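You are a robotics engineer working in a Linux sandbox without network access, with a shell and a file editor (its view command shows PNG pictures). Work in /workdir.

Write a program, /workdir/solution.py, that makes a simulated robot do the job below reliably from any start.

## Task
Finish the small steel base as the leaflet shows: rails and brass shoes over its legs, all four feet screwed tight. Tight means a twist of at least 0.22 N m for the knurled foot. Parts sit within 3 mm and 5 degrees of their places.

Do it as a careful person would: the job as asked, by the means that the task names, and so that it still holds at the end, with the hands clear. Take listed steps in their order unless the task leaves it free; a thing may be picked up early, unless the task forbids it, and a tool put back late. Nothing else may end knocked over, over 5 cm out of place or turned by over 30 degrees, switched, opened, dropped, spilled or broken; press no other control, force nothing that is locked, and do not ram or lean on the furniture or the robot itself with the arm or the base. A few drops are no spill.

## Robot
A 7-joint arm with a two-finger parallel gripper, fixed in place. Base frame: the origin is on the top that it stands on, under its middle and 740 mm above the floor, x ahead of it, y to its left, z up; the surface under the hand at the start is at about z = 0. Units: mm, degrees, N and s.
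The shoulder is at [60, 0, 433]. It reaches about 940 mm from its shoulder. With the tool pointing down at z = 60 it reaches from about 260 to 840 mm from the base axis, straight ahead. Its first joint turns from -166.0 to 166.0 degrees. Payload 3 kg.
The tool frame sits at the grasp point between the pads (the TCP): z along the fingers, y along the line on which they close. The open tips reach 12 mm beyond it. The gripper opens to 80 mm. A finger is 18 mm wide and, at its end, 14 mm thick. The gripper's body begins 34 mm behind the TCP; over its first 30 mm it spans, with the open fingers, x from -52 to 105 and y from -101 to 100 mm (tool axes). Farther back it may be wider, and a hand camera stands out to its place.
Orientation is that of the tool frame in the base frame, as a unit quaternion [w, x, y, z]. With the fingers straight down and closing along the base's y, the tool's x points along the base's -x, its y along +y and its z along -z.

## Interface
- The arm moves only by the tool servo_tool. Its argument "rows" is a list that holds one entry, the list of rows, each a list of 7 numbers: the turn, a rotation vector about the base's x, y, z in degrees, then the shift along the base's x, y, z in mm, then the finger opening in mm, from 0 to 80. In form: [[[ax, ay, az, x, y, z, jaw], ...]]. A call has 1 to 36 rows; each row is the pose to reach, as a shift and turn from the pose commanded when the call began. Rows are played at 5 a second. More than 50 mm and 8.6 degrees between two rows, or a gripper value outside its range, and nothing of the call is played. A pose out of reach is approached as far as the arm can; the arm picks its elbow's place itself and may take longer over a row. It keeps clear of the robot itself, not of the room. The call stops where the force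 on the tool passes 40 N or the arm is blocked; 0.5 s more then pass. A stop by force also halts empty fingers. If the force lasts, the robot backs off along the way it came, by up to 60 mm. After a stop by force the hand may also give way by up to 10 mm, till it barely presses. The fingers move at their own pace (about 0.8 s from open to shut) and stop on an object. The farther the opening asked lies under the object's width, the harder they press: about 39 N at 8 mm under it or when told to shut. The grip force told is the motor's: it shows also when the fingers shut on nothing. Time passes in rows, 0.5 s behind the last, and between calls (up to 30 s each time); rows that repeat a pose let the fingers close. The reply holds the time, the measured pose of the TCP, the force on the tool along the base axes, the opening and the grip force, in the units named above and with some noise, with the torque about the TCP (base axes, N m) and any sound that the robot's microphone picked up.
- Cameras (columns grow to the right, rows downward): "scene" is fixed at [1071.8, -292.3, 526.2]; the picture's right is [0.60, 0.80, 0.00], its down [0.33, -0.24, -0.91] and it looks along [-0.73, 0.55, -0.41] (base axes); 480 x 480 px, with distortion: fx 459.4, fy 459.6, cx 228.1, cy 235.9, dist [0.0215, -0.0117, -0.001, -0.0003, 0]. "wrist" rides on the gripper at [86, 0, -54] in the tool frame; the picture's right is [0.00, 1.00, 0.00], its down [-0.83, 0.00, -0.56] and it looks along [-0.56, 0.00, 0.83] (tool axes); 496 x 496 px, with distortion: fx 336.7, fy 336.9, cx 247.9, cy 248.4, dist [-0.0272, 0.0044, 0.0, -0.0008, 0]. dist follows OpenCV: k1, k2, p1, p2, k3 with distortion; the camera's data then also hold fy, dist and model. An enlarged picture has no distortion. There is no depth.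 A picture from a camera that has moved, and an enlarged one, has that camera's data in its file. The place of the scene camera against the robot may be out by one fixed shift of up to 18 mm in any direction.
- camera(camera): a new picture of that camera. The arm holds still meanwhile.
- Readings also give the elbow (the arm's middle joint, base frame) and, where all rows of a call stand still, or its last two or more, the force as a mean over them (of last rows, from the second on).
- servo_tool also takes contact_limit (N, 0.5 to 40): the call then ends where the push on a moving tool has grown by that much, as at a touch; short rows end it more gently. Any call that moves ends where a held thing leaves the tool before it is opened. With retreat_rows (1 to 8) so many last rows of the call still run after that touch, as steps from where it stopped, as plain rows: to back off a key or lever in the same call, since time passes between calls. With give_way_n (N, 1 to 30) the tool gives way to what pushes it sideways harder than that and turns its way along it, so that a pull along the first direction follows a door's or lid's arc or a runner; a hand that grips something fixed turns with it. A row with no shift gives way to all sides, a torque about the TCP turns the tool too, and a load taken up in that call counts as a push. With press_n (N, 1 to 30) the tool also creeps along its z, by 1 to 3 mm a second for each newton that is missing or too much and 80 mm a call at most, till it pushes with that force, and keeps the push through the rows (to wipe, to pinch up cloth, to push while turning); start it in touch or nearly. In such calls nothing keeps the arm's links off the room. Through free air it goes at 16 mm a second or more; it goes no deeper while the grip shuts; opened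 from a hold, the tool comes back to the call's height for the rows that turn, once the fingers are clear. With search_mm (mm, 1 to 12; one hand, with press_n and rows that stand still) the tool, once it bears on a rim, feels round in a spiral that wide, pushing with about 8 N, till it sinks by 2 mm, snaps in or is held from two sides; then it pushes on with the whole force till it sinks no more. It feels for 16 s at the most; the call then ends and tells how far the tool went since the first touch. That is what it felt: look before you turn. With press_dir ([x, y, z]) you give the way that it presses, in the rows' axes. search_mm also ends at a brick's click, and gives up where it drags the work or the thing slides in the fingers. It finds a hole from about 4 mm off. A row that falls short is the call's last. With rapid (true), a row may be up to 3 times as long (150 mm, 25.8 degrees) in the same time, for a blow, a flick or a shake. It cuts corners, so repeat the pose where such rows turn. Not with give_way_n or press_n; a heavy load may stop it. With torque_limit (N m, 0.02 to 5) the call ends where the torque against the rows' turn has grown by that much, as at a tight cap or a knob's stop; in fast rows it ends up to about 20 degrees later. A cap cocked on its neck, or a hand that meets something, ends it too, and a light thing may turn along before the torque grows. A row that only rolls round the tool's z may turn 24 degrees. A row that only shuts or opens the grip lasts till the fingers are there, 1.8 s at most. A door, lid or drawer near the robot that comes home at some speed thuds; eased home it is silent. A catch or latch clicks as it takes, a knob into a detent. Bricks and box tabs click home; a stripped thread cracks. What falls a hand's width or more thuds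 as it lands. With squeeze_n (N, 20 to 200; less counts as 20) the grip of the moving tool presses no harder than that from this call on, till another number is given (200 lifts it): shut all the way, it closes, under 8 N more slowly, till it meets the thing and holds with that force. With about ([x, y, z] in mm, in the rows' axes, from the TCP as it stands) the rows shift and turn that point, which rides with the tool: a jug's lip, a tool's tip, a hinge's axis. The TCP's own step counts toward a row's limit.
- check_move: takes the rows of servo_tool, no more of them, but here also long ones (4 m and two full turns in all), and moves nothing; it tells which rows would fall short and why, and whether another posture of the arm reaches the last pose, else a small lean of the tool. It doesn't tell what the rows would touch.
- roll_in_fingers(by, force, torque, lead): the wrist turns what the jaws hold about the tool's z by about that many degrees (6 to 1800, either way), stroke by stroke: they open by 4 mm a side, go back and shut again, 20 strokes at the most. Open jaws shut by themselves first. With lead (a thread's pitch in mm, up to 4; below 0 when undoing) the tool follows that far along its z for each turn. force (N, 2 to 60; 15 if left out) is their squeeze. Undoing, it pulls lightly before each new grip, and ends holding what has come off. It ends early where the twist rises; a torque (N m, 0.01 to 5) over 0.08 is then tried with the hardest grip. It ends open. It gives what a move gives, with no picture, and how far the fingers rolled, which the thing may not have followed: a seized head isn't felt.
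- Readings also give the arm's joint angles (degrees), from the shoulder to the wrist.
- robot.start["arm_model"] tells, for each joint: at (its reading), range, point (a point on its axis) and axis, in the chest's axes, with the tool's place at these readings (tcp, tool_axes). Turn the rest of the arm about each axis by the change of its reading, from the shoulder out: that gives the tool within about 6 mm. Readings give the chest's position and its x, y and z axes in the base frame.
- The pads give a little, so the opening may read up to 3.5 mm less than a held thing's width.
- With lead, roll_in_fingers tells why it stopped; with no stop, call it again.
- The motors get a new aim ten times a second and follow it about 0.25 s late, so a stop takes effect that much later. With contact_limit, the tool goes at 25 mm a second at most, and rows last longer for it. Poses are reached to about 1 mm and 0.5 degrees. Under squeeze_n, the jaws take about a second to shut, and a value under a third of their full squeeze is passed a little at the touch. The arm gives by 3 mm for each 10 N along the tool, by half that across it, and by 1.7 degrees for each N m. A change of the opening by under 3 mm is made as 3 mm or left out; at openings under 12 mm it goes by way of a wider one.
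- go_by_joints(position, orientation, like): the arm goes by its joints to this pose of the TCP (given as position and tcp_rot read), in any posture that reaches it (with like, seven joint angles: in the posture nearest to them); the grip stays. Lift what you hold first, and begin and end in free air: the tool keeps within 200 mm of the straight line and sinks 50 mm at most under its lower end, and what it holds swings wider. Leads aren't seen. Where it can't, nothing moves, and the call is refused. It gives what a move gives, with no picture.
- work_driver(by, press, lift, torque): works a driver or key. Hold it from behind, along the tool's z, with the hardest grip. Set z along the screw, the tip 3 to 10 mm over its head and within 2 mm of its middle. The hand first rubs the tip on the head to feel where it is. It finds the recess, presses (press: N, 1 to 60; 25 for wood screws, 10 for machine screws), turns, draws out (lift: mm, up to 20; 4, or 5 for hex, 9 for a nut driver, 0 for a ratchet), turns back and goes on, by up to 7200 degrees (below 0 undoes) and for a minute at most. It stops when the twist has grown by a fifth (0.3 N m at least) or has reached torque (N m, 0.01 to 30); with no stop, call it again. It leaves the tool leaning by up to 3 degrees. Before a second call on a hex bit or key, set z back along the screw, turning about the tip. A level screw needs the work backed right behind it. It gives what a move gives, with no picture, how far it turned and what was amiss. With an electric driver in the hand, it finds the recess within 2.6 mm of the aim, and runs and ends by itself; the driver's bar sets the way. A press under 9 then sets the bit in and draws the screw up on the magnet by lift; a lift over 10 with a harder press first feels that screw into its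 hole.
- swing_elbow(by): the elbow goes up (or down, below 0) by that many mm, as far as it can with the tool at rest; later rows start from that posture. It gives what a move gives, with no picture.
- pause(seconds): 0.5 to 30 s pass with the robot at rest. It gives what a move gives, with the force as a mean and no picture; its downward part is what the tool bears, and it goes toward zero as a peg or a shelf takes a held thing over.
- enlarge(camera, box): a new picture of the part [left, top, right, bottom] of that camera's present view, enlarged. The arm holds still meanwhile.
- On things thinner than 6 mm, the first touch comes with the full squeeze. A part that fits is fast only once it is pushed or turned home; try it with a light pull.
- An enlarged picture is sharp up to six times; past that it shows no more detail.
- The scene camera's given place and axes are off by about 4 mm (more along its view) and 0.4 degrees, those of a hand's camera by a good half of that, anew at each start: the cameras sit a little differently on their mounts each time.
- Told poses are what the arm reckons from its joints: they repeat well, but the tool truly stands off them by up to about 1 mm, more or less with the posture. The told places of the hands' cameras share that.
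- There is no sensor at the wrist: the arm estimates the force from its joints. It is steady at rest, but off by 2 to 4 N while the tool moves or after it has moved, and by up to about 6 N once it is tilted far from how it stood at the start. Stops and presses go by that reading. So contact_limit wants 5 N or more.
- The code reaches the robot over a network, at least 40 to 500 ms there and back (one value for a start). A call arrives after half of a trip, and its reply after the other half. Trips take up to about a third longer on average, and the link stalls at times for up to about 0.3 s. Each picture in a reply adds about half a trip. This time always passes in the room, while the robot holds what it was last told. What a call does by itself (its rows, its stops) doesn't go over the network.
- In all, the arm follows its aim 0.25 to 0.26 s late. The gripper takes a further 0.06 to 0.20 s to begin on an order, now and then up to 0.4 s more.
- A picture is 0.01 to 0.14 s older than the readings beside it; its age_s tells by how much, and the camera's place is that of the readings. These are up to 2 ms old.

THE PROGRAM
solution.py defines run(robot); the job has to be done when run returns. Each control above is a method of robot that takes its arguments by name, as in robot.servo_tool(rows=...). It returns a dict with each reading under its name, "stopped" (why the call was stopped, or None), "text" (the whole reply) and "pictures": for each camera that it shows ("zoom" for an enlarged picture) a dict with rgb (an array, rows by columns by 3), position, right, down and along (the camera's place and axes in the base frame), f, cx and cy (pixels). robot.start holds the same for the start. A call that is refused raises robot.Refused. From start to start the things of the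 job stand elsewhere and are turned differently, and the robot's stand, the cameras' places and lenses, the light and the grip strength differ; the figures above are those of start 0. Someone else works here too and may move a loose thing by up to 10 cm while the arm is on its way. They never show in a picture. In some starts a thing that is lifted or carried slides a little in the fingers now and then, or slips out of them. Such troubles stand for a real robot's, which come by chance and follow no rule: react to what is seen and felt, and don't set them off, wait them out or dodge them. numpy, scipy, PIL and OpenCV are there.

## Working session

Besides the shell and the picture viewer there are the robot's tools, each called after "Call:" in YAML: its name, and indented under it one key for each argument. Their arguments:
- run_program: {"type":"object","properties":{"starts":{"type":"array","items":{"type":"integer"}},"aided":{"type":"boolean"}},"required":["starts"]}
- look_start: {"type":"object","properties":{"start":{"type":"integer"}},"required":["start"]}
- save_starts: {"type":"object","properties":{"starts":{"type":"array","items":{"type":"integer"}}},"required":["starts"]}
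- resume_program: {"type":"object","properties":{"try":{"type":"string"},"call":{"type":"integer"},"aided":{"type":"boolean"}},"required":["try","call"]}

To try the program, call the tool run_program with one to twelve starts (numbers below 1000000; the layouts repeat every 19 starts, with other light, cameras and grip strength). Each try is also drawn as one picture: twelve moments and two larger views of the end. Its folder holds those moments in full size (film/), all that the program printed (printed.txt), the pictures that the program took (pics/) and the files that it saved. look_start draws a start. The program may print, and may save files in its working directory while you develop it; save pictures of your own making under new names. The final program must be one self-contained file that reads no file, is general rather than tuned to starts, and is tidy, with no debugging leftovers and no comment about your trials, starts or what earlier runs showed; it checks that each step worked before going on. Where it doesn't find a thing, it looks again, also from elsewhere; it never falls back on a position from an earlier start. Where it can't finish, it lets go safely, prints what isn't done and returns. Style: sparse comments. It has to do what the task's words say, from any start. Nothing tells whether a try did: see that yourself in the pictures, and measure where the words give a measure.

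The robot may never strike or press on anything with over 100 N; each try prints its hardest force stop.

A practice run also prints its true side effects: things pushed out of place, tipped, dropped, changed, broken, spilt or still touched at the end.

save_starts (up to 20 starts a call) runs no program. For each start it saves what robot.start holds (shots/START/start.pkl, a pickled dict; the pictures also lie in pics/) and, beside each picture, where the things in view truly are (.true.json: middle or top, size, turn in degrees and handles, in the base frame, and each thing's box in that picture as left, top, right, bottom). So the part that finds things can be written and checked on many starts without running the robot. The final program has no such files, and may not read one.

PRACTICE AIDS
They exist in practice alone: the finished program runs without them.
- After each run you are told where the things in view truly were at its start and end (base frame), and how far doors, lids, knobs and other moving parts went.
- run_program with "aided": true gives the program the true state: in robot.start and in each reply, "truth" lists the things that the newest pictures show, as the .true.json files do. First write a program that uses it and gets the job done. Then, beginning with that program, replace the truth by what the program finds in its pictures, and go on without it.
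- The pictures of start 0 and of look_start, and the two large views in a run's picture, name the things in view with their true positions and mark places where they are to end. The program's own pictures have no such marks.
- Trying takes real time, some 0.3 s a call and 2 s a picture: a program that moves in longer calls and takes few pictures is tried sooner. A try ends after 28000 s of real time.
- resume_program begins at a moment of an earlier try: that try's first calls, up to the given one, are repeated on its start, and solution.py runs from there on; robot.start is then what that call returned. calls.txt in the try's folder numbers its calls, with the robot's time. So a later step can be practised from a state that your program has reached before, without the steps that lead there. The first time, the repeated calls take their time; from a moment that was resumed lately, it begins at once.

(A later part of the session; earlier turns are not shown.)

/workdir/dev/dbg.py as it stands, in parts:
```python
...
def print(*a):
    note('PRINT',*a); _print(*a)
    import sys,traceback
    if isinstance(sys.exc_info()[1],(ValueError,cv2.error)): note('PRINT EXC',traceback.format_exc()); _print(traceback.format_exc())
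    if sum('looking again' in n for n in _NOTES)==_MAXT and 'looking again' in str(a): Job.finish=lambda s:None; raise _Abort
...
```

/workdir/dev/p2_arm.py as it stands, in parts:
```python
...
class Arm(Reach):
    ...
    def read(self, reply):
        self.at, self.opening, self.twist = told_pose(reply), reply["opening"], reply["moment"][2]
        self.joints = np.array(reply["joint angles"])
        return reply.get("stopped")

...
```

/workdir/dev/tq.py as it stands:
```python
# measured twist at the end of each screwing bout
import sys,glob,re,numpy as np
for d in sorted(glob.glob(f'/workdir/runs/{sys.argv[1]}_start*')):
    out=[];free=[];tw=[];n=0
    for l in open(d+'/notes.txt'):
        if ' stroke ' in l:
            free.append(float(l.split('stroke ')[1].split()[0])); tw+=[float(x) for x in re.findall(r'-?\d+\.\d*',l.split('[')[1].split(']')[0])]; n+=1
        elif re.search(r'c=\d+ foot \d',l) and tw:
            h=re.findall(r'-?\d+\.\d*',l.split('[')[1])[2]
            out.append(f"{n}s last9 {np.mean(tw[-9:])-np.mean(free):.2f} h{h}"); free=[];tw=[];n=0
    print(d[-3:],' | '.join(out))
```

Call:
run_program:
  starts: [200,201,202,203,204,205,206,207,208,209,210,211]

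```text
start 200: the program ran to its end; ended at 1576 s after 825 calls; force stops 0; side effects: none; picture: runs/045_start200/film.png
truly, at the start (base frame, mm): long walnut rail middle [635.0, 356.0, 7.0], turned 140.0 degrees; long walnut rail middle [739.0, 430.0, 7.0], turned -34.0 degrees; short maple rail middle [413.0, -3.0, 7.0], turned -41.0 degrees; short maple rail middle [370.0, -78.0, 7.0], turned -49.0 degrees; brass leg shoe middle [446.0, 303.0, 17.0], turned -140.0 degrees; brass leg shoe middle [395.0, 355.0, 17.0], turned 23.0 degrees; brass leg shoe middle [336.0, 392.0, 17.0], turned 161.0 degrees; brass leg shoe middle [202.0, 143.0, 17.0], turned -63.0 degrees; knurled foot middle [266.0, 167.0, 18.0], turned -79.0 degrees; knurled foot middle [469.0, 386.0, 18.0], turned -34.0 degrees; knurled foot middle [255.0, 100.0, 22.0], turned -135.0 degrees; knurled foot middle [418.0, 232.0, 18.0], turned 0.0 degrees; small steel base middle [548.0, 159.0, 70.0], turned -135.0 degrees
truly, at the end (base frame, mm): long walnut rail middle [491.0, 216.0, 87.0], turned 45.0 degrees; long walnut rail middle [604.0, 103.0, 87.0], turned 45.0 degrees; short maple rail middle [635.0, 248.0, 101.0], turned 135.0 degrees; short maple rail middle [458.0, 71.0, 101.0], turned -45.0 degrees; brass leg shoe middle [693.0, 191.0, 125.0], turned -47.0 degrees; brass leg shoe middle [402.0, 128.0, 125.0], turned -47.0 degrees; brass leg shoe middle [580.0, 304.0, 125.0], turned 133.0 degrees; brass leg shoe middle [515.0, 15.0, 125.0], turned -136.0 degrees; knurled foot middle [515.0, 15.0, 146.0], turned 55.0 degrees; knurled foot middle [580.0, 304.0, 146.0], turned 172.0 degrees; knurled foot middle [692.0, 191.0, 146.0], turned 128.0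 degrees; knurled foot middle [402.0, 128.0, 146.0], turned -126.0 degrees; small steel base middle [547.0, 159.0, 70.0], turned -135.0 degrees
The base is finished.

start 201: the program ran to its end; ended at 1421 s after 800 calls; force stops 0; side effects: none; picture: runs/045_start201/film.png
truly, at the start (base frame, mm): long walnut rail middle [182.0, 271.0, 7.0], turned 86.0 degrees; long walnut rail middle [40.0, 341.0, 7.0], turned -70.0 degrees; short maple rail middle [602.0, 377.0, 7.0], turned -96.0 degrees; short maple rail middle [721.0, 413.0, 7.0], turned 77.0 degrees; brass leg shoe middle [433.0, 234.0, 17.0], turned 6.0 degrees; brass leg shoe middle [367.0, 209.0, 17.0], turned -159.0 degrees; brass leg shoe middle [682.0, 100.0, 17.0], turned 160.0 degrees; brass leg shoe middle [487.0, 93.0, 17.0], turned 20.0 degrees; knurled foot middle [447.0, 167.0, 18.0], turned 72.0 degrees; knurled foot middle [581.0, 210.0, 22.0], turned 0.0 degrees; knurled foot middle [552.0, 79.0, 18.0], turned -5.0 degrees; knurled foot middle [717.0, 210.0, 22.0], turned 0.0 degrees
truly, at the end (base frame, mm): long walnut rail middle [400.0, 453.0, 87.0], turned 180.0 degrees; long walnut rail middle [399.0, 293.0, 87.0], turned 180.0 degrees; short maple rail middle [274.0, 373.0, 101.0], turned -90.0 degrees; short maple rail middle [524.0, 371.0, 101.0], turned 90.0 degrees; brass leg shoe middle [274.0, 293.0, 125.0], turned 89.0 degrees; brass leg shoe middle [524.0, 292.0, 125.0], turned 179.0 degrees; brass leg shoe middle [525.0, 452.0, 125.0], turned 179.0 degrees; brass leg shoe middle [274.0, 453.0, 125.0], turned 89.0 degrees; knurled foot middle [275.0, 453.0, 146.0], turned -24.0 degrees; knurled foot middle [524.0, 292.0, 146.0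], turned -143.0 degrees; knurled foot middle [274.0, 293.0, 146.0], turned -70.0 degrees; knurled foot middle [525.0, 452.0, 146.0], turned -75.0 degrees; small steel base middle [399.0, 373.0, 70.0], turned 0.0 degrees
the short maple rail isn't where it was; looking again
The base is finished.

start 202: the program ran to its end; ended at 1505 s after 786 calls; force stops 0; side effects: none; picture: runs/045_start202/film.png
truly, at the start (base frame, mm): long walnut rail middle [625.0, 368.0, 7.0], turned -43.0 degrees; long walnut rail middle [713.0, 448.0, 7.0], turned 115.0 degrees; short maple rail middle [456.0, -43.0, 7.0], turned -52.0 degrees; short maple rail middle [354.0, -90.0, 7.0], turned -57.0 degrees; brass leg shoe middle [486.0, 302.0, 17.0], turned 95.0 degrees; brass leg shoe middle [293.0, 297.0, 17.0], turned 16.0 degrees; brass leg shoe middle [261.0, 208.0, 17.0], turned 174.0 degrees; brass leg shoe middle [217.0, 257.0, 17.0], turned -145.0 degrees; knurled foot middle [182.0, 174.0, 18.0], turned 106.0 degrees; knurled foot middle [513.0, 371.0, 18.0], turned -17.0 degrees; knurled foot middle [255.0, 100.0, 22.0], turned -135.0 degrees; knurled foot middle [414.0, 322.0, 18.0], turned 26.0 degrees
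truly, at the end (base frame, mm): long walnut rail middle [493.0, 214.0, 87.0], turned 45.0 degrees; long walnut rail middle [606.0, 101.0, 87.0], turned -135.0 degrees; short maple rail middle [639.0, 246.0, 101.0], turned -45.0 degrees; short maple rail middle [461.0, 70.0, 101.0], turned -46.0 degrees; brass leg shoe middle [404.0, 127.0, 125.0], turned 43.0 degrees; brass leg shoe middle [581.0, 303.0, 125.0], turned -46.0 degrees; brass leg shoe middle [694.0, 189.0, 125.0], turned 44.0 degrees; brass leg shoe middle [516.0, 13.0, 125.0], turned 44.0 degrees; knurled foot middle [516.0, 13.0, 146.0], turned 19.0 degrees; knurled foot middle [582.0, 303.0, 146.0], turned -67.0 degrees; knurled foot middle [694.0, 189.0, 146.0], turned 106.0 degrees; knurled foot middle [404.0, 127.0, 146.0], turned -153.0 degrees; small steel base middle [549.0, 158.0, 70.0], turned -135.0 degrees; leaflet middle [931.0, 192.0, 133.0], turned -134.0 degrees
The base is finished.

start 203: the program ran to its end; ended at 1497 s after 867 calls; force stops 0; side effects: none; picture: runs/045_start203/film.png
truly, at the start (base frame, mm): long walnut rail middle [725.0, -145.0, 7.0], turned -74.0 degrees; long walnut rail middle [872.0, -36.0, 7.0], turned 102.0 degrees; short maple rail middle [290.0, -262.0, 7.0], turned -87.0 degrees; brass leg shoe middle [385.0, 75.0, 17.0], turned -114.0 degrees; brass leg shoe middle [621.0, 39.0, 17.0], turned -117.0 degrees; brass leg shoe middle [533.0, 39.0, 17.0], turned 100.0 degrees; brass leg shoe middle [472.0, -15.0, 17.0], turned 41.0 degrees; knurled foot middle [470.0, 60.0, 18.0], turned 32.0 degrees; knurled foot middle [350.0, 142.0, 18.0], turned -11.0 degrees; knurled foot middle [302.0, -61.0, 18.0], turned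 180.0 degrees; small steel base middle [500.0, -175.0, 70.0], turned 180.0 degrees; leaflet middle [795.0, -419.0, 133.0], turned 179.0 degrees
truly, at the end (base frame, mm): long walnut rail middle [502.0, -95.0, 87.0], turned 0.0 degrees; long walnut rail middle [501.0, -256.0, 87.0], turned 0.0 degrees; short maple rail middle [626.0, -176.0, 101.0], turned -90.0 degrees; short maple rail middle [377.0, -176.0, 101.0], turned -90.0 degrees; brass leg shoe middle [376.0, -95.0, 125.0], turned 180.0 degrees; brass leg shoe middle [627.0, -95.0, 125.0], turned 179.0 degrees; brass leg shoe middle [626.0, -255.0, 125.0], turned 179.0 degrees; brass leg shoe middle [376.0, -255.0, 125.0], turned 89.0 degrees; knurled foot middle [376.0, -95.0, 146.0], turned -119.0 degrees; knurled foot middle [626.0, -255.0, 146.0], turned 175.0 degrees; knurled foot middle [376.0, -255.0, 146.0], turned 130.0 degrees; knurled foot middle [626.0, -95.0, 146.0], turned 56.0 degrees; small steel base middle [501.0, -175.0, 70.0], turned 180.0 degrees
the brass shoe isn't where it was; looking again
The base is finished.

start 204: the program ran to its end; ended at 1422 s after 826 calls; force stops 0; side effects: none; picture: runs/045_start204/film.png
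truly, at the start (base frame, mm): long walnut rail middle [671.0, 343.0, 7.0], turned -46.0 degrees; long walnut rail middle [708.0, 449.0, 7.0], turned -48.0 degrees; short maple rail middle [429.0, -23.0, 7.0], turned -46.0 degrees; short maple rail middle [367.0, -68.0, 7.0], turned -46.0 degrees; brass leg shoe middle [471.0, 310.0, 17.0], turned -83.0 degrees; brass leg shoe middle [253.0, 246.0, 17.0], turned 157.0 degrees; brass leg shoe middle [421.0, 255.0, 17.0], turned -43.0 degrees; brass leg shoe middle [165.0, 119.0, 17.0], turned -27.0 degrees; knurled foot middle [325.0, 284.0, 18.0], turned 131.0 degrees; knurled foot middle [423.0, 377.0, 18.0], turned -85.0 degrees; knurled foot middle [210.0, 182.0, 18.0], turned -84.0 degrees; knurled foot middle [352.0, 196.0, 22.0], turned 174.0 degrees; small steel base middle [548.0, 159.0, 70.0], turned -135.0 degrees
truly, at the end (base frame, mm): long walnut rail middle [489.0, 215.0, 87.0], turned -135.0 degrees; long walnut rail middle [601.0, 101.0, 87.0], turned -135.0 degrees; short maple rail middle [634.0, 246.0, 101.0], turned 135.0 degrees; short maple rail middle [457.0, 70.0, 101.0], turned -45.0 degrees; brass leg shoe middle [513.0, 13.0, 125.0], turned -137.0 degrees; brass leg shoe middle [400.0, 127.0, 125.0], turned 134.0 degrees; brass leg shoe middle [578.0, 303.0, 125.0], turned 44.0 degrees; brass leg shoe middle [690.0, 189.0, 125.0], turned 134.0 degrees; knurled foot middle [578.0, 303.0, 146.0], turned -4.0 degrees; knurled foot middle [401.0, 127.0, 146.0], turned 116.0 degrees; knurled foot middle [691.0, 189.0, 146.0], turned -11.0 degrees; knurled foot middle [514.0, 13.0, 146.0], turned -32.0 degrees; small steel base middle [546.0, 158.0, 70.0], turned -135.0 degrees
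The base is finished.

start 205: the program ran to its end; ended at 1415 s after 845 calls; force stops 0; side effects: none; picture: runs/045_start205/film.png
truly, at the start (base frame, mm): long walnut rail middle [212.0, 350.0, 7.0], turned 91.0 degrees; long walnut rail middle [31.0, 290.0, 7.0], turned -42.0 degrees; short maple rail middle [615.0, 379.0, 7.0], turned 93.0 degrees; short maple rail middle [714.0, 369.0, 7.0], turned 102.0 degrees; brass leg shoe middle [453.0, 200.0, 17.0], turned 9.0 degrees; brass leg shoe middle [322.0, 208.0, 17.0], turned 74.0 degrees; brass leg shoe middle [346.0, 97.0, 17.0], turned -173.0 degrees; brass leg shoe middle [268.0, 97.0, 17.0], turned -74.0 degrees; knurled foot middle [513.0, 210.0, 22.0], turned 0.0 degrees; knurled foot middle [392.0, 207.0, 18.0], turned -59.0 degrees; knurled foot middle [632.0, 38.0, 18.0], turned -115.0 degrees; knurled foot middle [496.0, 41.0, 18.0], turned -53.0 degrees; leaflet middle [121.0, 624.0, 133.0], turned 1.0 degrees; small steel base middle [400.0, 375.0, 70.0], turned 0.0 degrees
truly, at the end (base frame, mm): long walnut rail middle [404.0, 447.0, 87.0], turned -3.0 degrees; long walnut rail middle [394.0, 287.0, 87.0], turned 177.0 degrees; short maple rail middle [524.0, 358.0, 101.0], turned 87.0 degrees; short maple rail middle [274.0, 373.0, 101.0], turned 86.0 degrees; brass leg shoe middle [519.0, 279.0, 125.0], turned -5.0 degrees; brass leg shoe middle [529.0, 438.0, 125.0], turned 85.0 degrees; brass leg shoe middle [279.0, 454.0, 125.0], turned -94.0 degrees; brass leg shoe middle [269.0, 294.0, 125.0], turned -4.0 degrees; knurled foot middle [519.0, 279.0, 146.0], turned -141.0 degrees; knurled foot middle [529.0, 439.0, 146.0], turned 163.0 degrees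; knurled foot middle [279.0, 454.0, 146.0], turned 165.0 degrees; knurled foot middle [269.0, 294.0, 146.0], turned -122.0 degrees; small steel base middle [399.0, 366.0, 70.0], turned -3.0 degrees
the fingers met something on the way to the short maple rail; looking again
The base is finished.

start 206: the program ran to its end; ended at 1722 s after 1017 calls; force stops 0; side effects: none; picture: runs/045_start206/film.png
truly, at the start (base frame, mm): long walnut rail middle [477.0, -531.0, 7.0], turned -137.0 degrees; long walnut rail middle [638.0, -582.0, 7.0], turned 11.0 degrees; short maple rail middle [75.0, -352.0, 7.0], turned -139.0 degrees; short maple rail middle [28.0, -238.0, 7.0], turned -151.0 degrees; brass leg shoe middle [460.0, -343.0, 17.0], turned -92.0 degrees; brass leg shoe middle [530.0, -330.0, 17.0], turned 142.0 degrees; brass leg shoe middle [449.0, -227.0, 17.0], turned -130.0 degrees; brass leg shoe middle [411.0, -294.0, 17.0], turned -25.0 degrees; knurled foot middle [242.0, 7.0, 18.0], turned -100.0 degrees; knurled foot middle [310.0, -110.0, 18.0], turned 143.0 degrees; knurled foot middle [352.0, -95.0, 18.0], turned 133.0 degrees; knurled foot middle [330.0, -10.0, 18.0], turned -146.0 degrees
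truly, at the end (base frame, mm): long walnut rail middle [241.0, -460.0, 87.0], turned 134.0 degrees; long walnut rail middle [356.0, -348.0, 87.0], turned -45.0 degrees; short maple rail middle [387.0, -493.0, 101.0], turned -136.0 degrees; short maple rail middle [211.0, -315.0, 101.0], turned 44.0 degrees; brass leg shoe middle [329.0, -550.0, 125.0], turned -136.0 degrees; brass leg shoe middle [268.0, -259.0, 125.0], turned -137.0 degrees; brass leg shoe middle [154.0, -371.0, 125.0], turned -137.0 degrees; brass leg shoe middle [443.0, -438.0, 125.0], turned -136.0 degrees; knurled foot middle [443.0, -438.0, 146.0], turned -93.0 degrees; knurled foot middle [269.0, -259.0, 146.0], turned -94.0 degrees; knurled foot middle [329.0, -550.0, 146.0], turned -37.0 degrees; knurled foot middle [154.0, -371.0, 146.0], turned 36.0 degrees; small steel base middle [299.0, -404.0, 70.0], turned 134.0 degrees
the arm was stopped: stopped in row 5: the held thing left the tool; looking again
the fingers met something on the way to the short maple rail; looking again
The base is finished.

start 207: the program ran to its end; ended at 1665 s after 871 calls; force stops 0; side effects: none; picture: runs/045_start207/film.png
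truly, at the start (base frame, mm): long walnut rail middle [746.0, 251.0, 7.0], turned -46.0 degrees; long walnut rail middle [819.0, 345.0, 7.0], turned -42.0 degrees; short maple rail middle [472.0, -55.0, 7.0], turned -48.0 degrees; short maple rail middle [344.0, -104.0, 7.0], turned -14.0 degrees; brass leg shoe middle [551.0, 277.0, 17.0], turned 28.0 degrees; brass leg shoe middle [363.0, 217.0, 17.0], turned 127.0 degrees; brass leg shoe middle [338.0, 174.0, 17.0], turned -134.0 degrees; brass leg shoe middle [512.0, 186.0, 17.0], turned -87.0 degrees; knurled foot middle [265.0, 192.0, 18.0], turned -64.0 degrees; knurled foot middle [419.0, 256.0, 18.0], turned 131.0 degrees; knurled foot middle [327.0, 103.0, 18.0], turned -129.0 degrees; knurled foot middle [220.0, 84.0, 18.0], turned -155.0 degrees; small steel base middle [619.0, 88.0, 70.0], turned -135.0 degrees
truly, at the end (base frame, mm): long walnut rail middle [563.0, 145.0, 87.0], turned -136.0 degrees; long walnut rail middle [674.0, 30.0, 87.0], turned 44.0 degrees; short maple rail middle [709.0, 176.0, 101.0], turned -46.0 degrees; short maple rail middle [529.0, 2.0, 101.0], turned -46.0 degrees; brass leg shoe middle [584.0, -56.0, 125.0], turned 133.0 degrees; brass leg shoe middle [764.0, 118.0, 125.0], turned 133.0 degrees; brass leg shoe middle [653.0, 233.0, 125.0], turned -137.0 degrees; brass leg shoe middle [473.0, 59.0, 125.0], turned -137.0 degrees; knurled foot middle [764.0, 118.0, 146.0], turned 145.0 degrees; knurled foot middle [653.0, 233.0, 146.0], turned -17.0 degrees; knurled foot middle [585.0, -56.0, 146.0], turned 23.0 degrees; knurled foot middle [473.0, 59.0, 146.0], turned 86.0 degrees; small steel base middle [619.0, 88.0, 70.0], turned -136.0 degrees
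the brass shoe isn't where it was; looking again
the arm was stopped: stopped in row 10: the held thing left the tool; looking again
The base is finished.

start 208: the program ran to its end; ended at 1490 s after 849 calls; force stops 0; side effects: none; picture: runs/045_start208/film.png
truly, at the start (base frame, mm): long walnut rail middle [692.0, 328.0, 7.0], turned -43.0 degrees; long walnut rail middle [718.0, 479.0, 7.0], turned -55.0 degrees; short maple rail middle [407.0, 21.0, 7.0], turned -37.0 degrees; short maple rail middle [391.0, -99.0, 7.0], turned -57.0 degrees; brass leg shoe middle [507.0, 333.0, 17.0], turned 172.0 degrees; brass leg shoe middle [177.0, 188.0, 17.0], turned 59.0 degrees; brass leg shoe middle [306.0, 356.0, 17.0], turned -110.0 degrees; brass leg shoe middle [421.0, 263.0, 17.0], turned 6.0 degrees; knurled foot middle [454.0, 462.0, 18.0], turned -97.0 degrees; knurled foot middle [296.0, 271.0, 18.0], turned 68.0 degrees; knurled foot middle [372.0, 327.0, 18.0], turned 154.0 degrees; knurled foot middle [175.0, 90.0, 18.0], turned -179.0 degrees; small steel base middle [548.0, 159.0, 70.0], turned -135.0 degrees
truly, at the end (base frame, mm): long walnut rail middle [489.0, 214.0, 87.0], turned -135.0 degrees; long walnut rail middle [602.0, 100.0, 87.0], turned 44.0 degrees; short maple rail middle [635.0, 244.0, 101.0], turned -46.0 degrees; short maple rail middle [456.0, 69.0, 101.0], turned -46.0 degrees; brass leg shoe middle [578.0, 302.0, 125.0], turned 133.0 degrees; brass leg shoe middle [512.0, 13.0, 125.0], turned -47.0 degrees; brass leg shoe middle [400.0, 127.0, 125.0], turned -137.0 degrees; brass leg shoe middle [690.0, 188.0, 125.0], turned -47.0 degrees; knurled foot middle [690.0, 188.0,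 146.0], turned 127.0 degrees; knurled foot middle [578.0, 302.0, 146.0], turned -76.0 degrees; knurled foot middle [400.0, 127.0, 146.0], turned -1.0 degrees; knurled foot middle [512.0, 13.0, 146.0], turned 89.0 degrees; small steel base middle [545.0, 157.0, 70.0], turned -136.0 degrees
the long walnut rail isn't where it was; looking again
The base is finished.

start 209: the program ran to its end; ended at 1623 s after 866 calls; force stops 0; side effects: none; picture: runs/045_start209/film.png
truly, at the start (base frame, mm): long walnut rail middle [90.0, 334.0, 7.0], turned 93.0 degrees; long walnut rail middle [-6.0, 325.0, 7.0], turned 90.0 degrees; short maple rail middle [503.0, 382.0, 7.0], turned 89.0 degrees; short maple rail middle [612.0, 432.0, 7.0], turned 79.0 degrees; brass leg shoe middle [419.0, 87.0, 17.0], turned -156.0 degrees; brass leg shoe middle [246.0, 240.0, 17.0], turned -121.0 degrees; brass leg shoe middle [475.0, 70.0, 17.0], turned -56.0 degrees; brass leg shoe middle [239.0, 140.0, 17.0], turned -160.0 degrees; knurled foot middle [325.0, 226.0, 18.0], turned 120.0 degrees; knurled foot middle [478.0, 147.0, 18.0], turned -86.0 degrees; knurled foot middle [312.0, 100.0, 18.0], turned 7.0 degrees; knurled foot middle [617.0, 210.0, 22.0], turned 0.0 degrees; small steel base middle [300.0, 375.0, 70.0], turned 0.0 degrees
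truly, at the end (base frame, mm): long walnut rail middle [303.0, 452.0, 87.0], turned -180.0 degrees; long walnut rail middle [302.0, 292.0, 87.0], turned -180.0 degrees; short maple rail middle [428.0, 373.0, 101.0], turned 90.0 degrees; short maple rail middle [178.0, 372.0, 101.0], turned 90.0 degrees; brass leg shoe middle [427.0, 453.0, 125.0], turned -91.0 degrees; brass leg shoe middle [428.0, 293.0, 125.0], turned -91.0 degrees; brass leg shoe middle [178.0, 452.0, 125.0], turned -1.0 degrees; brass leg shoe middle [178.0, 292.0, 125.0], turned 179.0 degrees; knurled foot middle [178.0, 452.0, 146.0], turned 59.0 degrees; knurled foot middle [178.0, 292.0, 146.0], turned 168.0 degrees; knurled foot middle [428.0, 453.0, 146.0], turned -96.0 degrees; knurled foot middle [428.0, 293.0, 146.0], turned -63.0 degrees; small steel base middle [303.0, 372.0, 70.0], turned 0.0 degrees
the fingers missed the brass shoe; looking again
The base is finished.

start 210: the program ran to its end; ended at 1424 s after 773 calls; force stops 0; side effects: none; picture: runs/045_start210/film.png
truly, at the start (base frame, mm): long walnut rail middle [685.0, 186.0, 7.0], turned -42.0 degrees; long walnut rail middle [747.0, 327.0, 7.0], turned -43.0 degrees; short maple rail middle [442.0, -171.0, 7.0], turned -40.0 degrees; short maple rail middle [381.0, -271.0, 7.0], turned -44.0 degrees; brass leg shoe middle [489.0, 181.0, 17.0], turned 47.0 degrees; brass leg shoe middle [424.0, 263.0, 17.0], turned -4.0 degrees; brass leg shoe middle [531.0, 248.0, 17.0], turned 142.0 degrees; brass leg shoe middle [397.0, 186.0, 17.0], turned 99.0 degrees; knurled foot middle [333.0, 87.0, 18.0], turned -21.0 degrees; knurled foot middle [415.0, 121.0, 18.0], turned -37.0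 degrees; knurled foot middle [255.0, -42.0, 22.0], turned -135.0 degrees; knurled foot middle [222.0, 122.0, 18.0], turned -96.0 degrees; small steel base middle [548.0, 18.0, 70.0], turned -135.0 degrees
truly, at the end (base frame, mm): long walnut rail middle [490.0, 73.0, 87.0], turned -135.0 degrees; long walnut rail middle [604.0, -40.0, 87.0], turned 45.0 degrees; short maple rail middle [636.0, 106.0, 101.0], turned 135.0 degrees; short maple rail middle [460.0, -72.0, 101.0], turned -45.0 degrees; brass leg shoe middle [516.0, -128.0, 125.0], turned 134.0 degrees; brass leg shoe middle [578.0, 162.0, 125.0], turned -46.0 degrees; brass leg shoe middle [403.0, -16.0, 125.0], turned -46.0 degrees; brass leg shoe middle [692.0, 49.0, 125.0], turned 134.0 degrees; knurled foot middle [578.0, 162.0, 146.0], turned -51.0 degrees; knurled foot middle [692.0, 50.0, 146.0], turned -93.0 degrees; knurled foot middle [402.0, -16.0, 146.0], turned 127.0 degrees; knurled foot middle [516.0, -128.0, 146.0], turned -34.0 degrees; small steel base middle [547.0, 17.0, 70.0], turned -135.0 degrees
the arm was stopped: stopped in row 8: the held thing left the tool; looking again
The base is finished.

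start 211: the program ran to its end; ended at 1480 s after 831 calls; force stops 0; side effects: none; picture: runs/045_start211/film.png
truly, at the start (base frame, mm): long walnut rail middle [84.0, 333.0, 7.0], turned 94.0 degrees; long walnut rail middle [-30.0, 320.0, 7.0], turned -104.0 degrees; short maple rail middle [502.0, 473.0, 7.0], turned 101.0 degrees; short maple rail middle [608.0, 429.0, 7.0], turned 92.0 degrees; brass leg shoe middle [259.0, 42.0, 17.0], turned -12.0 degrees; brass leg shoe middle [287.0, 151.0, 17.0], turned 101.0 degrees; brass leg shoe middle [308.0, 220.0, 17.0], turned 90.0 degrees; brass leg shoe middle [547.0, 271.0, 17.0], turned 100.0 degrees; knurled foot middle [212.0, 160.0, 18.0], turned 92.0 degrees; knurled foot middle [586.0, 127.0, 18.0], turned 37.0 degrees; knurled foot middle [549.0, 210.0, 22.0], turned 0.0 degrees; knurled foot middle [617.0, 210.0, 22.0], turned 0.0 degrees; small steel base middle [300.0, 375.0, 70.0], turned 0.0 degrees
truly, at the end (base frame, mm): long walnut rail middle [298.0, 452.0, 87.0], turned -180.0 degrees; long walnut rail middle [298.0, 291.0, 87.0], turned 0.0 degrees; short maple rail middle [423.0, 371.0, 101.0], turned 90.0 degrees; short maple rail middle [173.0, 371.0, 101.0], turned 90.0 degrees; brass leg shoe middle [423.0, 451.0, 125.0], turned 89.0 degrees; brass leg shoe middle [173.0, 291.0, 125.0], turned 179.0 degrees; brass leg shoe middle [173.0, 451.0, 125.0], turned 179.0 degrees; brass leg shoe middle [423.0, 292.0, 125.0], turned -1.0 degrees; knurled foot middle [174.0, 291.0, 146.0], turned -12.0 degrees; knurled foot middle [173.0, 451.0, 146.0], turned -38.0 degrees; knurled foot middle [423.0, 452.0, 146.0], turned -60.0 degrees; knurled foot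 middle [424.0, 292.0, 146.0], turned -53.0 degrees; small steel base middle [298.0, 371.0, 70.0], turned 0.0 degrees
The base is finished.
```

```bash
cd /workdir; mkdir -p dev/bak45; cp dev/p?_*.py dev/bak45/; python - <<'E'
import glob,re,numpy as np
E=[];F=[]
for d in sorted(glob.glob('runs/045_*')):
    L=open(d+'/notes.txt').read().split('\n')
    for k,l in enumerate(L):
        if ' eased ' in l:
            e=float(l.split(' eased ')[1].split()[0]); f=next(m for m in L[k:] if re.search(r' foot \d ',m)); f=[float(x) for x in re.search(r'\[(.*)\]',f).group(1).split()]
            E.append(e);F.append(f)
F=np.array(F); print(len(E),np.percentile(E,[0,10,50,90,100]),np.percentile(np.hypot(F[:,0],F[:,1]),[50,90,100]),np.percentile(F[:,2],[0,50,100]))
E
python dev/tq.py 045 2>&1 | tail -13 | cut -c1-140; grep -E "SLOT|PRINT|fit_rails| foot [0-9] |PICK|SOUND|STOPPED" runs/045_start205/notes.txt | cut -c1-150 | head -48
```

```text
48 [5.2  5.54 6.1  6.6  7.4 ] [0.5588367  1.25238713 8.97400691] [4.46 5.72 7.53]
200 15s last9 0.29 h-0.45 | 16s last9 0.26 h-0.39 | 15s last9 0.27 h0.4 | 15s last9 0.31 h0.55
201 12s last9 0.30 h0.45 | 13s last9 0.32 h0.27 | 13s last9 0.35 h0.53 | 14s last9 0.38 h0.53
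202 14s last9 0.35 h0.17 | 13s last9 0.37 h0.91 | 13s last9 0.34 h1.08 | 13s last9 0.39 h0.23
203 14s last9 0.32 h0.63 | 14s last9 0.31 h0.38 | 15s last9 0.33 h0.79 | 15s last9 0.31 h0.34
204 15s last9 0.37 h0.11 | 13s last9 0.28 h1.18 | 13s last9 0.35 h0.64 | 15s last9 0.32 h0.11
205 14s last9 0.37 h0.8 | 13s last9 0.31 h1.13 | 15s last9 0.36 h0.01 | 15s last9 0.38 h0.24
206 13s last9 0.35 h0.18 | 13s last9 0.34 h0.5 | 14s last9 0.42 h0.83 | 1s last9 -0.03 h6.45 | 1s last9 -0.04 h5.35 | 1s last9 0.02 h6.33 | 
207 14s last9 0.32 h-0.06 | 15s last9 0.30 h-0.2 | 14s last9 0.30 h-0.01 | 15s last9 0.36 h0.41
208 14s last9 0.35 h1. | 15s last9 0.34 h1.25 | 13s last9 0.32 h-0.16 | 15s last9 0.38 h0.59
209 14s last9 0.30 h0.27 | 14s last9 0.35 h1.06 | 15s last9 0.37 h0.05 | 16s last9 0.32 h0.64
210 13s last9 0.34 h0.66 | 13s last9 0.38 h0.02 | 12s last9 0.30 h0.89 | 14s last9 0.41 h1.86
211 15s last9 0.29 h0.26 | 14s last9 0.32 h0.4 | 13s last9 0.30 h0.65 | 14s last9 0.31 h0.06
59 t=77 c=37 PICK long walnut rail [ 31. 292.   8.] 0 grip [39.  0.  1.] tilt 10 jaw 58 lifts 3
87 t=160 c=44 SLOT 0 0 [array([-1. , -1.2,  1.5]), array([-0.8, -0.9,  1.5])]
87 t=160 c=44 PICK long walnut rail [ -7. 381.   8.] 0 grip [-57.   0.   1.] tilt 10 jaw 58 lifts 2
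105 t=201 c=55 PICK long walnut rail [212. 352.   8.] 0 grip [-9.  0.  1.] tilt 10 jaw 53 lifts 2
132 t=270 c=63 SLOT 1 0 [array([ 0.4, -0.1, -0.9]), array([ 0.4,  0. , -0.9])]
132 t=270 c=63 PICK long walnut rail [163. 325.   8.] 0 grip [-45.   0.   3.] tilt 30 jaw 58 lifts 3
158 t=324 c=64 SLOT 0 0 [array([-0.3,  0.2,  0.6]), array([0. , 0.2, 0.6])]
158 t=324 c=64 PICK short maple rail [617. 380.   7.] 0 grip [-12.   0.   1.] tilt 10 jaw 58 lifts 2
166 t=338 c=65 PRINT the fingers met something on the way to the short maple rail; looking again
173 t=350 c=66 fit_rails 0.92 [401.15 376.89 140.  ] -0.1
185 t=370 c=70 SLOT 0 0 [array([-1.3, -2.3,  0.8]), array([-1.4, -2.7,  0.8])]
185 t=370 c=70 PICK short maple rail [715. 370.   7.] 0 grip [-24.   0.   1.] tilt 10 jaw 58 lifts 2
202 t=406 c=73 PICK short maple rail [630. 457.   7.] 0 grip [-48.   0.   1.] tilt 10 jaw 58 lifts 2
228 t=460 c=77 SLOT 1 0 [array([-0.4, -0.4,  0.3]), array([-0.3, -0.3,  0.3])]
228 t=460 c=77 PICK short maple rail [627. 431.   8.] 1 grip [-36.   0.  -0.] tilt 1 jaw 58 lifts 2
245 t=489 c=78 SLOT 1 0 [array([-0.1, -0.3,  0.7]), array([-0.4, -0.4,  0.7])]
260 t=516 c=80 SLOT 1 90 [array([ 0.4,  0.6, -0.4])]
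260 t=516 c=80 PICK brass shoe [347.  97.  17.] 0 grip [ 0.  0. -8.] tilt 0 jaw 44 lifts 2
284 t=560 c=82 SLOT 2 90 [array([-0.3,  0.1, -0.3])]
284 t=560 c=82 PICK brass shoe [269.  98.  17.] 0 grip [ 0.  0. -8.] tilt 7 jaw 44 lifts 2
308 t=603 c=84 SLOT 0 90 [array([ 0.1, -0.7,  0. ])]
308 t=603 c=84 PICK brass shoe [323. 209.  17.] 0 grip [ 0.  0. -8.] tilt 0 jaw 44 lifts 2
331 t=646 c=86 SLOT 3 0 [array([-0.4,  0.1, -0.3])]
331 t=646 c=86 PICK brass shoe [454. 201.  17.] 0 grip [ 0.  0. -8.] tilt 0 jaw 39 lifts 2
353 t=685 c=89 SLOT 1 60 [array([ 0.3,  1. , -0.6])]
353 t=685 c=89 PICK foot [633.  39.  27.] 1 grip [ 0.  0. -5.] tilt 0 jaw 50 lifts 2
377 t=732 c=90 foot 1 [-0.62 -0.9   6.09]
471 t=862 c=90 foot 1 [-0.57 -0.25  0.8 ]
475 t=867 c=92 SLOT 2 60 [array([ 0.1,  0.6, -0.1])]
475 t=867 c=92 PICK foot [496.  43.  27.] 2 grip [ 0.  0. -5.] tilt 0 jaw 50 lifts 2
498 t=906 c=93 foot 2 [-0.84 -0.57  6.  ]
588 t=1035 c=93 foot 2 [ 0.13 -1.26  1.13]
594 t=1044 c=95 SLOT 0 0 [array([-0.6,  0.5,  1.1])]
594 t=1044 c=95 PICK foot [392. 207.  27.] 0 grip [-0.  0. -5.] tilt 0 jaw 50 lifts 2
619 t=1088 c=95 foot 0 [0.2  0.85 4.73]
717 t=1231 c=96 foot 0 [  5.71 -13.92   0.01]
721 t=1236 c=97 SLOT 3 0 [array([-8.8,  0.7, -0.6])]
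721 t=1236 c=97 PICK foot [513. 210.  31.] 0 grip [-0.  0. -4.] tilt 15 jaw 50 lifts 2
744 t=1274 c=98 foot 3 [-0.36 -1.18  5.66]
842 t=1410 c=98 foot 3 [ 0.15 -1.12  0.24]
845 t=1415 c=98 PRINT The base is finished.
```

```bash
cd /workdir; awk '$1>=615 && $1<=718' runs/045_start205/notes.txt | grep -E "stroke| foot " | cut -c1-120; echo; tac runs/045_start206/notes.txt | sed '/PICK foot/q' | tac | grep -v " spot " | cut -c1-130 | head -50
```

```text
619 t=1088 c=95 foot 0 [0.2  0.85 4.73]
628 t=1102 c=96 stroke 0.1 [0.12 0.2  0.04 0.09 0.24] 34.3 [-0.13 -0.09 -0.06]
635 t=1112 c=96 stroke 0.1 [ 0.16  0.1  -0.09  0.04  0.02] 34.3 [0.07 0.11 0.04]
642 t=1121 c=96 stroke 0.24 [0.04 0.   0.03 0.09 0.04] 34.3 [ 0.07 -0.39 -0.16]
649 t=1131 c=96 stroke 0.11 [0.14 0.18 0.26 0.1  0.04] 34.3 [-0.33  0.01  0.14]
656 t=1140 c=96 stroke 0.03 [0.11 0.14 0.15 0.21 0.  ] 34.3 [0.27 0.01 0.04]
663 t=1150 c=96 stroke 0.13 [0.27 0.08 0.1  0.07 0.1 ] 34.3 [-0.23  0.01 -0.26]
670 t=1161 c=96 stroke 0.14 [0.17 0.17 0.   0.2  0.18] 34.3 [ 0.47 -0.39 -0.56]
677 t=1171 c=96 stroke 0.05 [ 0.11  0.21 -0.01  0.01  0.28] 34.3 [-0.03 -0.39  2.04]
684 t=1181 c=96 stroke 0.11 [0.   0.13 0.04 0.18 0.03] 34.3 [ 0.67 -0.29 -0.06]
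691 t=1190 c=96 stroke 0.11 [-0.01  0.07  0.17  0.16  0.24] 34.3 [ 0.77 -0.09 -0.06]
695 t=1197 c=96 stroke 0.07 [0.32 0.49] 34.3 [ 0.57 -0.39 -0.17]
699 t=1203 c=96 stroke 0.14 [0.44 0.36] 34.3 [ 0.37  0.91 -0.17]
703 t=1210 c=96 stroke 0.06 [0.58 0.59] 34.3 [0.57 0.61 0.03]
707 t=1216 c=96 stroke 0.2 [0.39 0.57] 34.3 [ 1.67  0.51 -0.37]
711 t=1223 c=96 stroke 0.03 [0.61 0.19] 32.7 [ 2.57  0.31 -0.47]
717 t=1231 c=96 foot 0 [  5.71 -13.92   0.01]

746 t=1298 c=106 PICK foot [ 317. -103.   18.] 95 grip [ 0. -0. -8.] tilt 49 jaw 50 lifts 2
751 t=1307 c=106 locate foot 0.86 [-1.7  0.1 -0.5] 0.86
753 t=1316 c=106 shut 34.3
755 t=1319 c=107 grip 0.86 [0.89 0.27 0.46] 3.4
758 t=1328 c=107 mark foot [ 1.2 -0.4  0. ]
759 t=1328 c=107 grip 0.93 [-1.32 -0.2   0.89] 4.8
760 t=1331 c=107 over [ 0.06 -0.14 20.  ] 0.22
761 t=1334 c=107 sink 4.7 [-0.3   0.33]
762 t=1336 c=107 sink 4.7 [ 0.  -0.1]
764 t=1344 c=107 sink 4.6 [ 0.7 -0.8]
765 t=1346 c=107 sink 4.6 [ 0.1 -0.1]
767 t=1354 c=107 sink 1.7 [ 1. -1.]
768 t=1355 c=107 sink 1.6 [ 0.  -0.1]
770 t=1364 c=107 sink 1.1 [ 0.3 -0.4]
771 t=1365 c=107 eased 7.4 [ 0.5  -0.4   1.41]
773 t=1366 c=107 grip 0.91 [-1.3  -0.01  0.78] 0.5
773 t=1366 c=107 entered 9.6 0.4
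781 t=1380 c=107 foot 3 [-2.12  8.72  4.46]
786 t=1386 c=108 fit_rails 0.72 [ 299.01 -406.37  140.  ] 134.7
792 t=1396 c=108 foot 3 [-2.79  8.92  4.79]
801 t=1410 c=108 stroke -0.03 [-0.06 -0.11 -0.01 -0.05 -0.05] 34.3 [0.33 0.05 0.66]
807 t=1417 c=109 foot 3 [-7.11  4.55  6.45]
812 t=1424 c=109 fit_rails 0.71 [ 299.03 -406.41  140.  ] 134.7
820 t=1436 c=110 foot 3 [-7.23  5.22  7.04]
829 t=1451 c=110 stroke 0.02 [-0.04 -0.07  0.02  0.01 -0.01] 34.3 [-0.09  0.8   0.62]
835 t=1458 c=110 foot 3 [-9.42  0.01  5.35]
840 t=1465 c=111 fit_rails 0.67 [ 298.93 -406.29  140.  ] 134.7
846 t=1475 c=111 foot 3 [-9.63 -0.07  5.79]
855 t=1490 c=111 stroke -0.03 [ 0.04  0.06  0.01  0.   -0.15] 34.3 [-0.37 -0.04  0.66]
861 t=1498 c=111 foot 3 [-8.18 -2.37  6.33]
866 t=1505 c=112 fit_rails 0.71 [ 298.84 -406.29  140.  ] 134.7
872 t=1515 c=112 foot 3 [-8.24 -2.28  6.45]
881 t=1530 c=112 stroke -0.04 [-0.09  0.    0.    0.03  0.05] 34.3 [-0.69  0.08  0.31]
891 t=1543 c=112 foot 3 [-2.57  8.25  4.65]
896 t=1550 c=113 fit_rails 0.69 [ 298.94 -406.34  140.  ] 134.7
904 t=1562 c=113 foot 3 [-2.8   8.24  5.93]
913 t=1575 c=113 stroke -0.07 [ 0.1   0.09 -0.03  0.01 -0.02] 34.3 [0.28 0.13 0.76]
919 t=1582 c=113 foot 3 [-0.03  0.54  5.29]
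928 t=1596 c=113 stroke 0.04 [-0.08  0.05 -0.04 -0.01  0.01] 34.3 [ 0.31 -1.02 -0.34]
935 t=1606 c=113 stroke 0.04 [-0.13  0.1  -0.01  0.12  0.01] 34.1 [ 0.31 -1.12  0.46]
942 t=1615 c=113 stroke -0.07 [ 0.06 -0.05 -0.03  0.01 -0.03] 34.3 [ 0.21 -0.52  0.36]
949 t=1625 c=113 stroke -0.06 [-0.02  0.05 -0.04 -0.09  0.02] 34.3 [ 0.21 -0.72 -0.04]
956 t=1634 c=114 stroke 0.0 [ 0.01 -0.03 -0.1  -0.02  0.01] 34.3 [-0.09 -0.52 -0.34]
963 t=1644 c=114 stroke -0.03 [-0.06 -0.02 -0.05  0.04 -0.09] 34.3 [ 0.01  0.18 -0.74]
970 t=1655 c=114 stroke 0.1 [-0.11  0.03 -0.07 -0.01 -0.11] 34.3 [-0.39  0.98 -0.34]
977 t=1664 c=114 stroke -0.01 [-0.03 -0.08 -0.01 -0.08 -0.12] 34.3 [-0.59  1.28 -0.44]
984 t=1674 c=114 stroke -0.08 [ 0.04 -0.07 -0.03  0.01 -0.14] 34.3 [-0.39  1.48 -0.04]
991 t=1684 c=114 stroke 0.06 [-0.09 -0.12 -0.05  0.13 -0.11] 34.3 [-0.69  1.38 -0.14]
996 t=1692 c=114 stroke -0.02 [0.26 0.3  0.49] 34.3 [0.31 0.98 0.05]
1000 t=1698 c=114 stroke -0.05 [0.23 0.5 ] 34.3 [-0.59  0.88  0.05]
```

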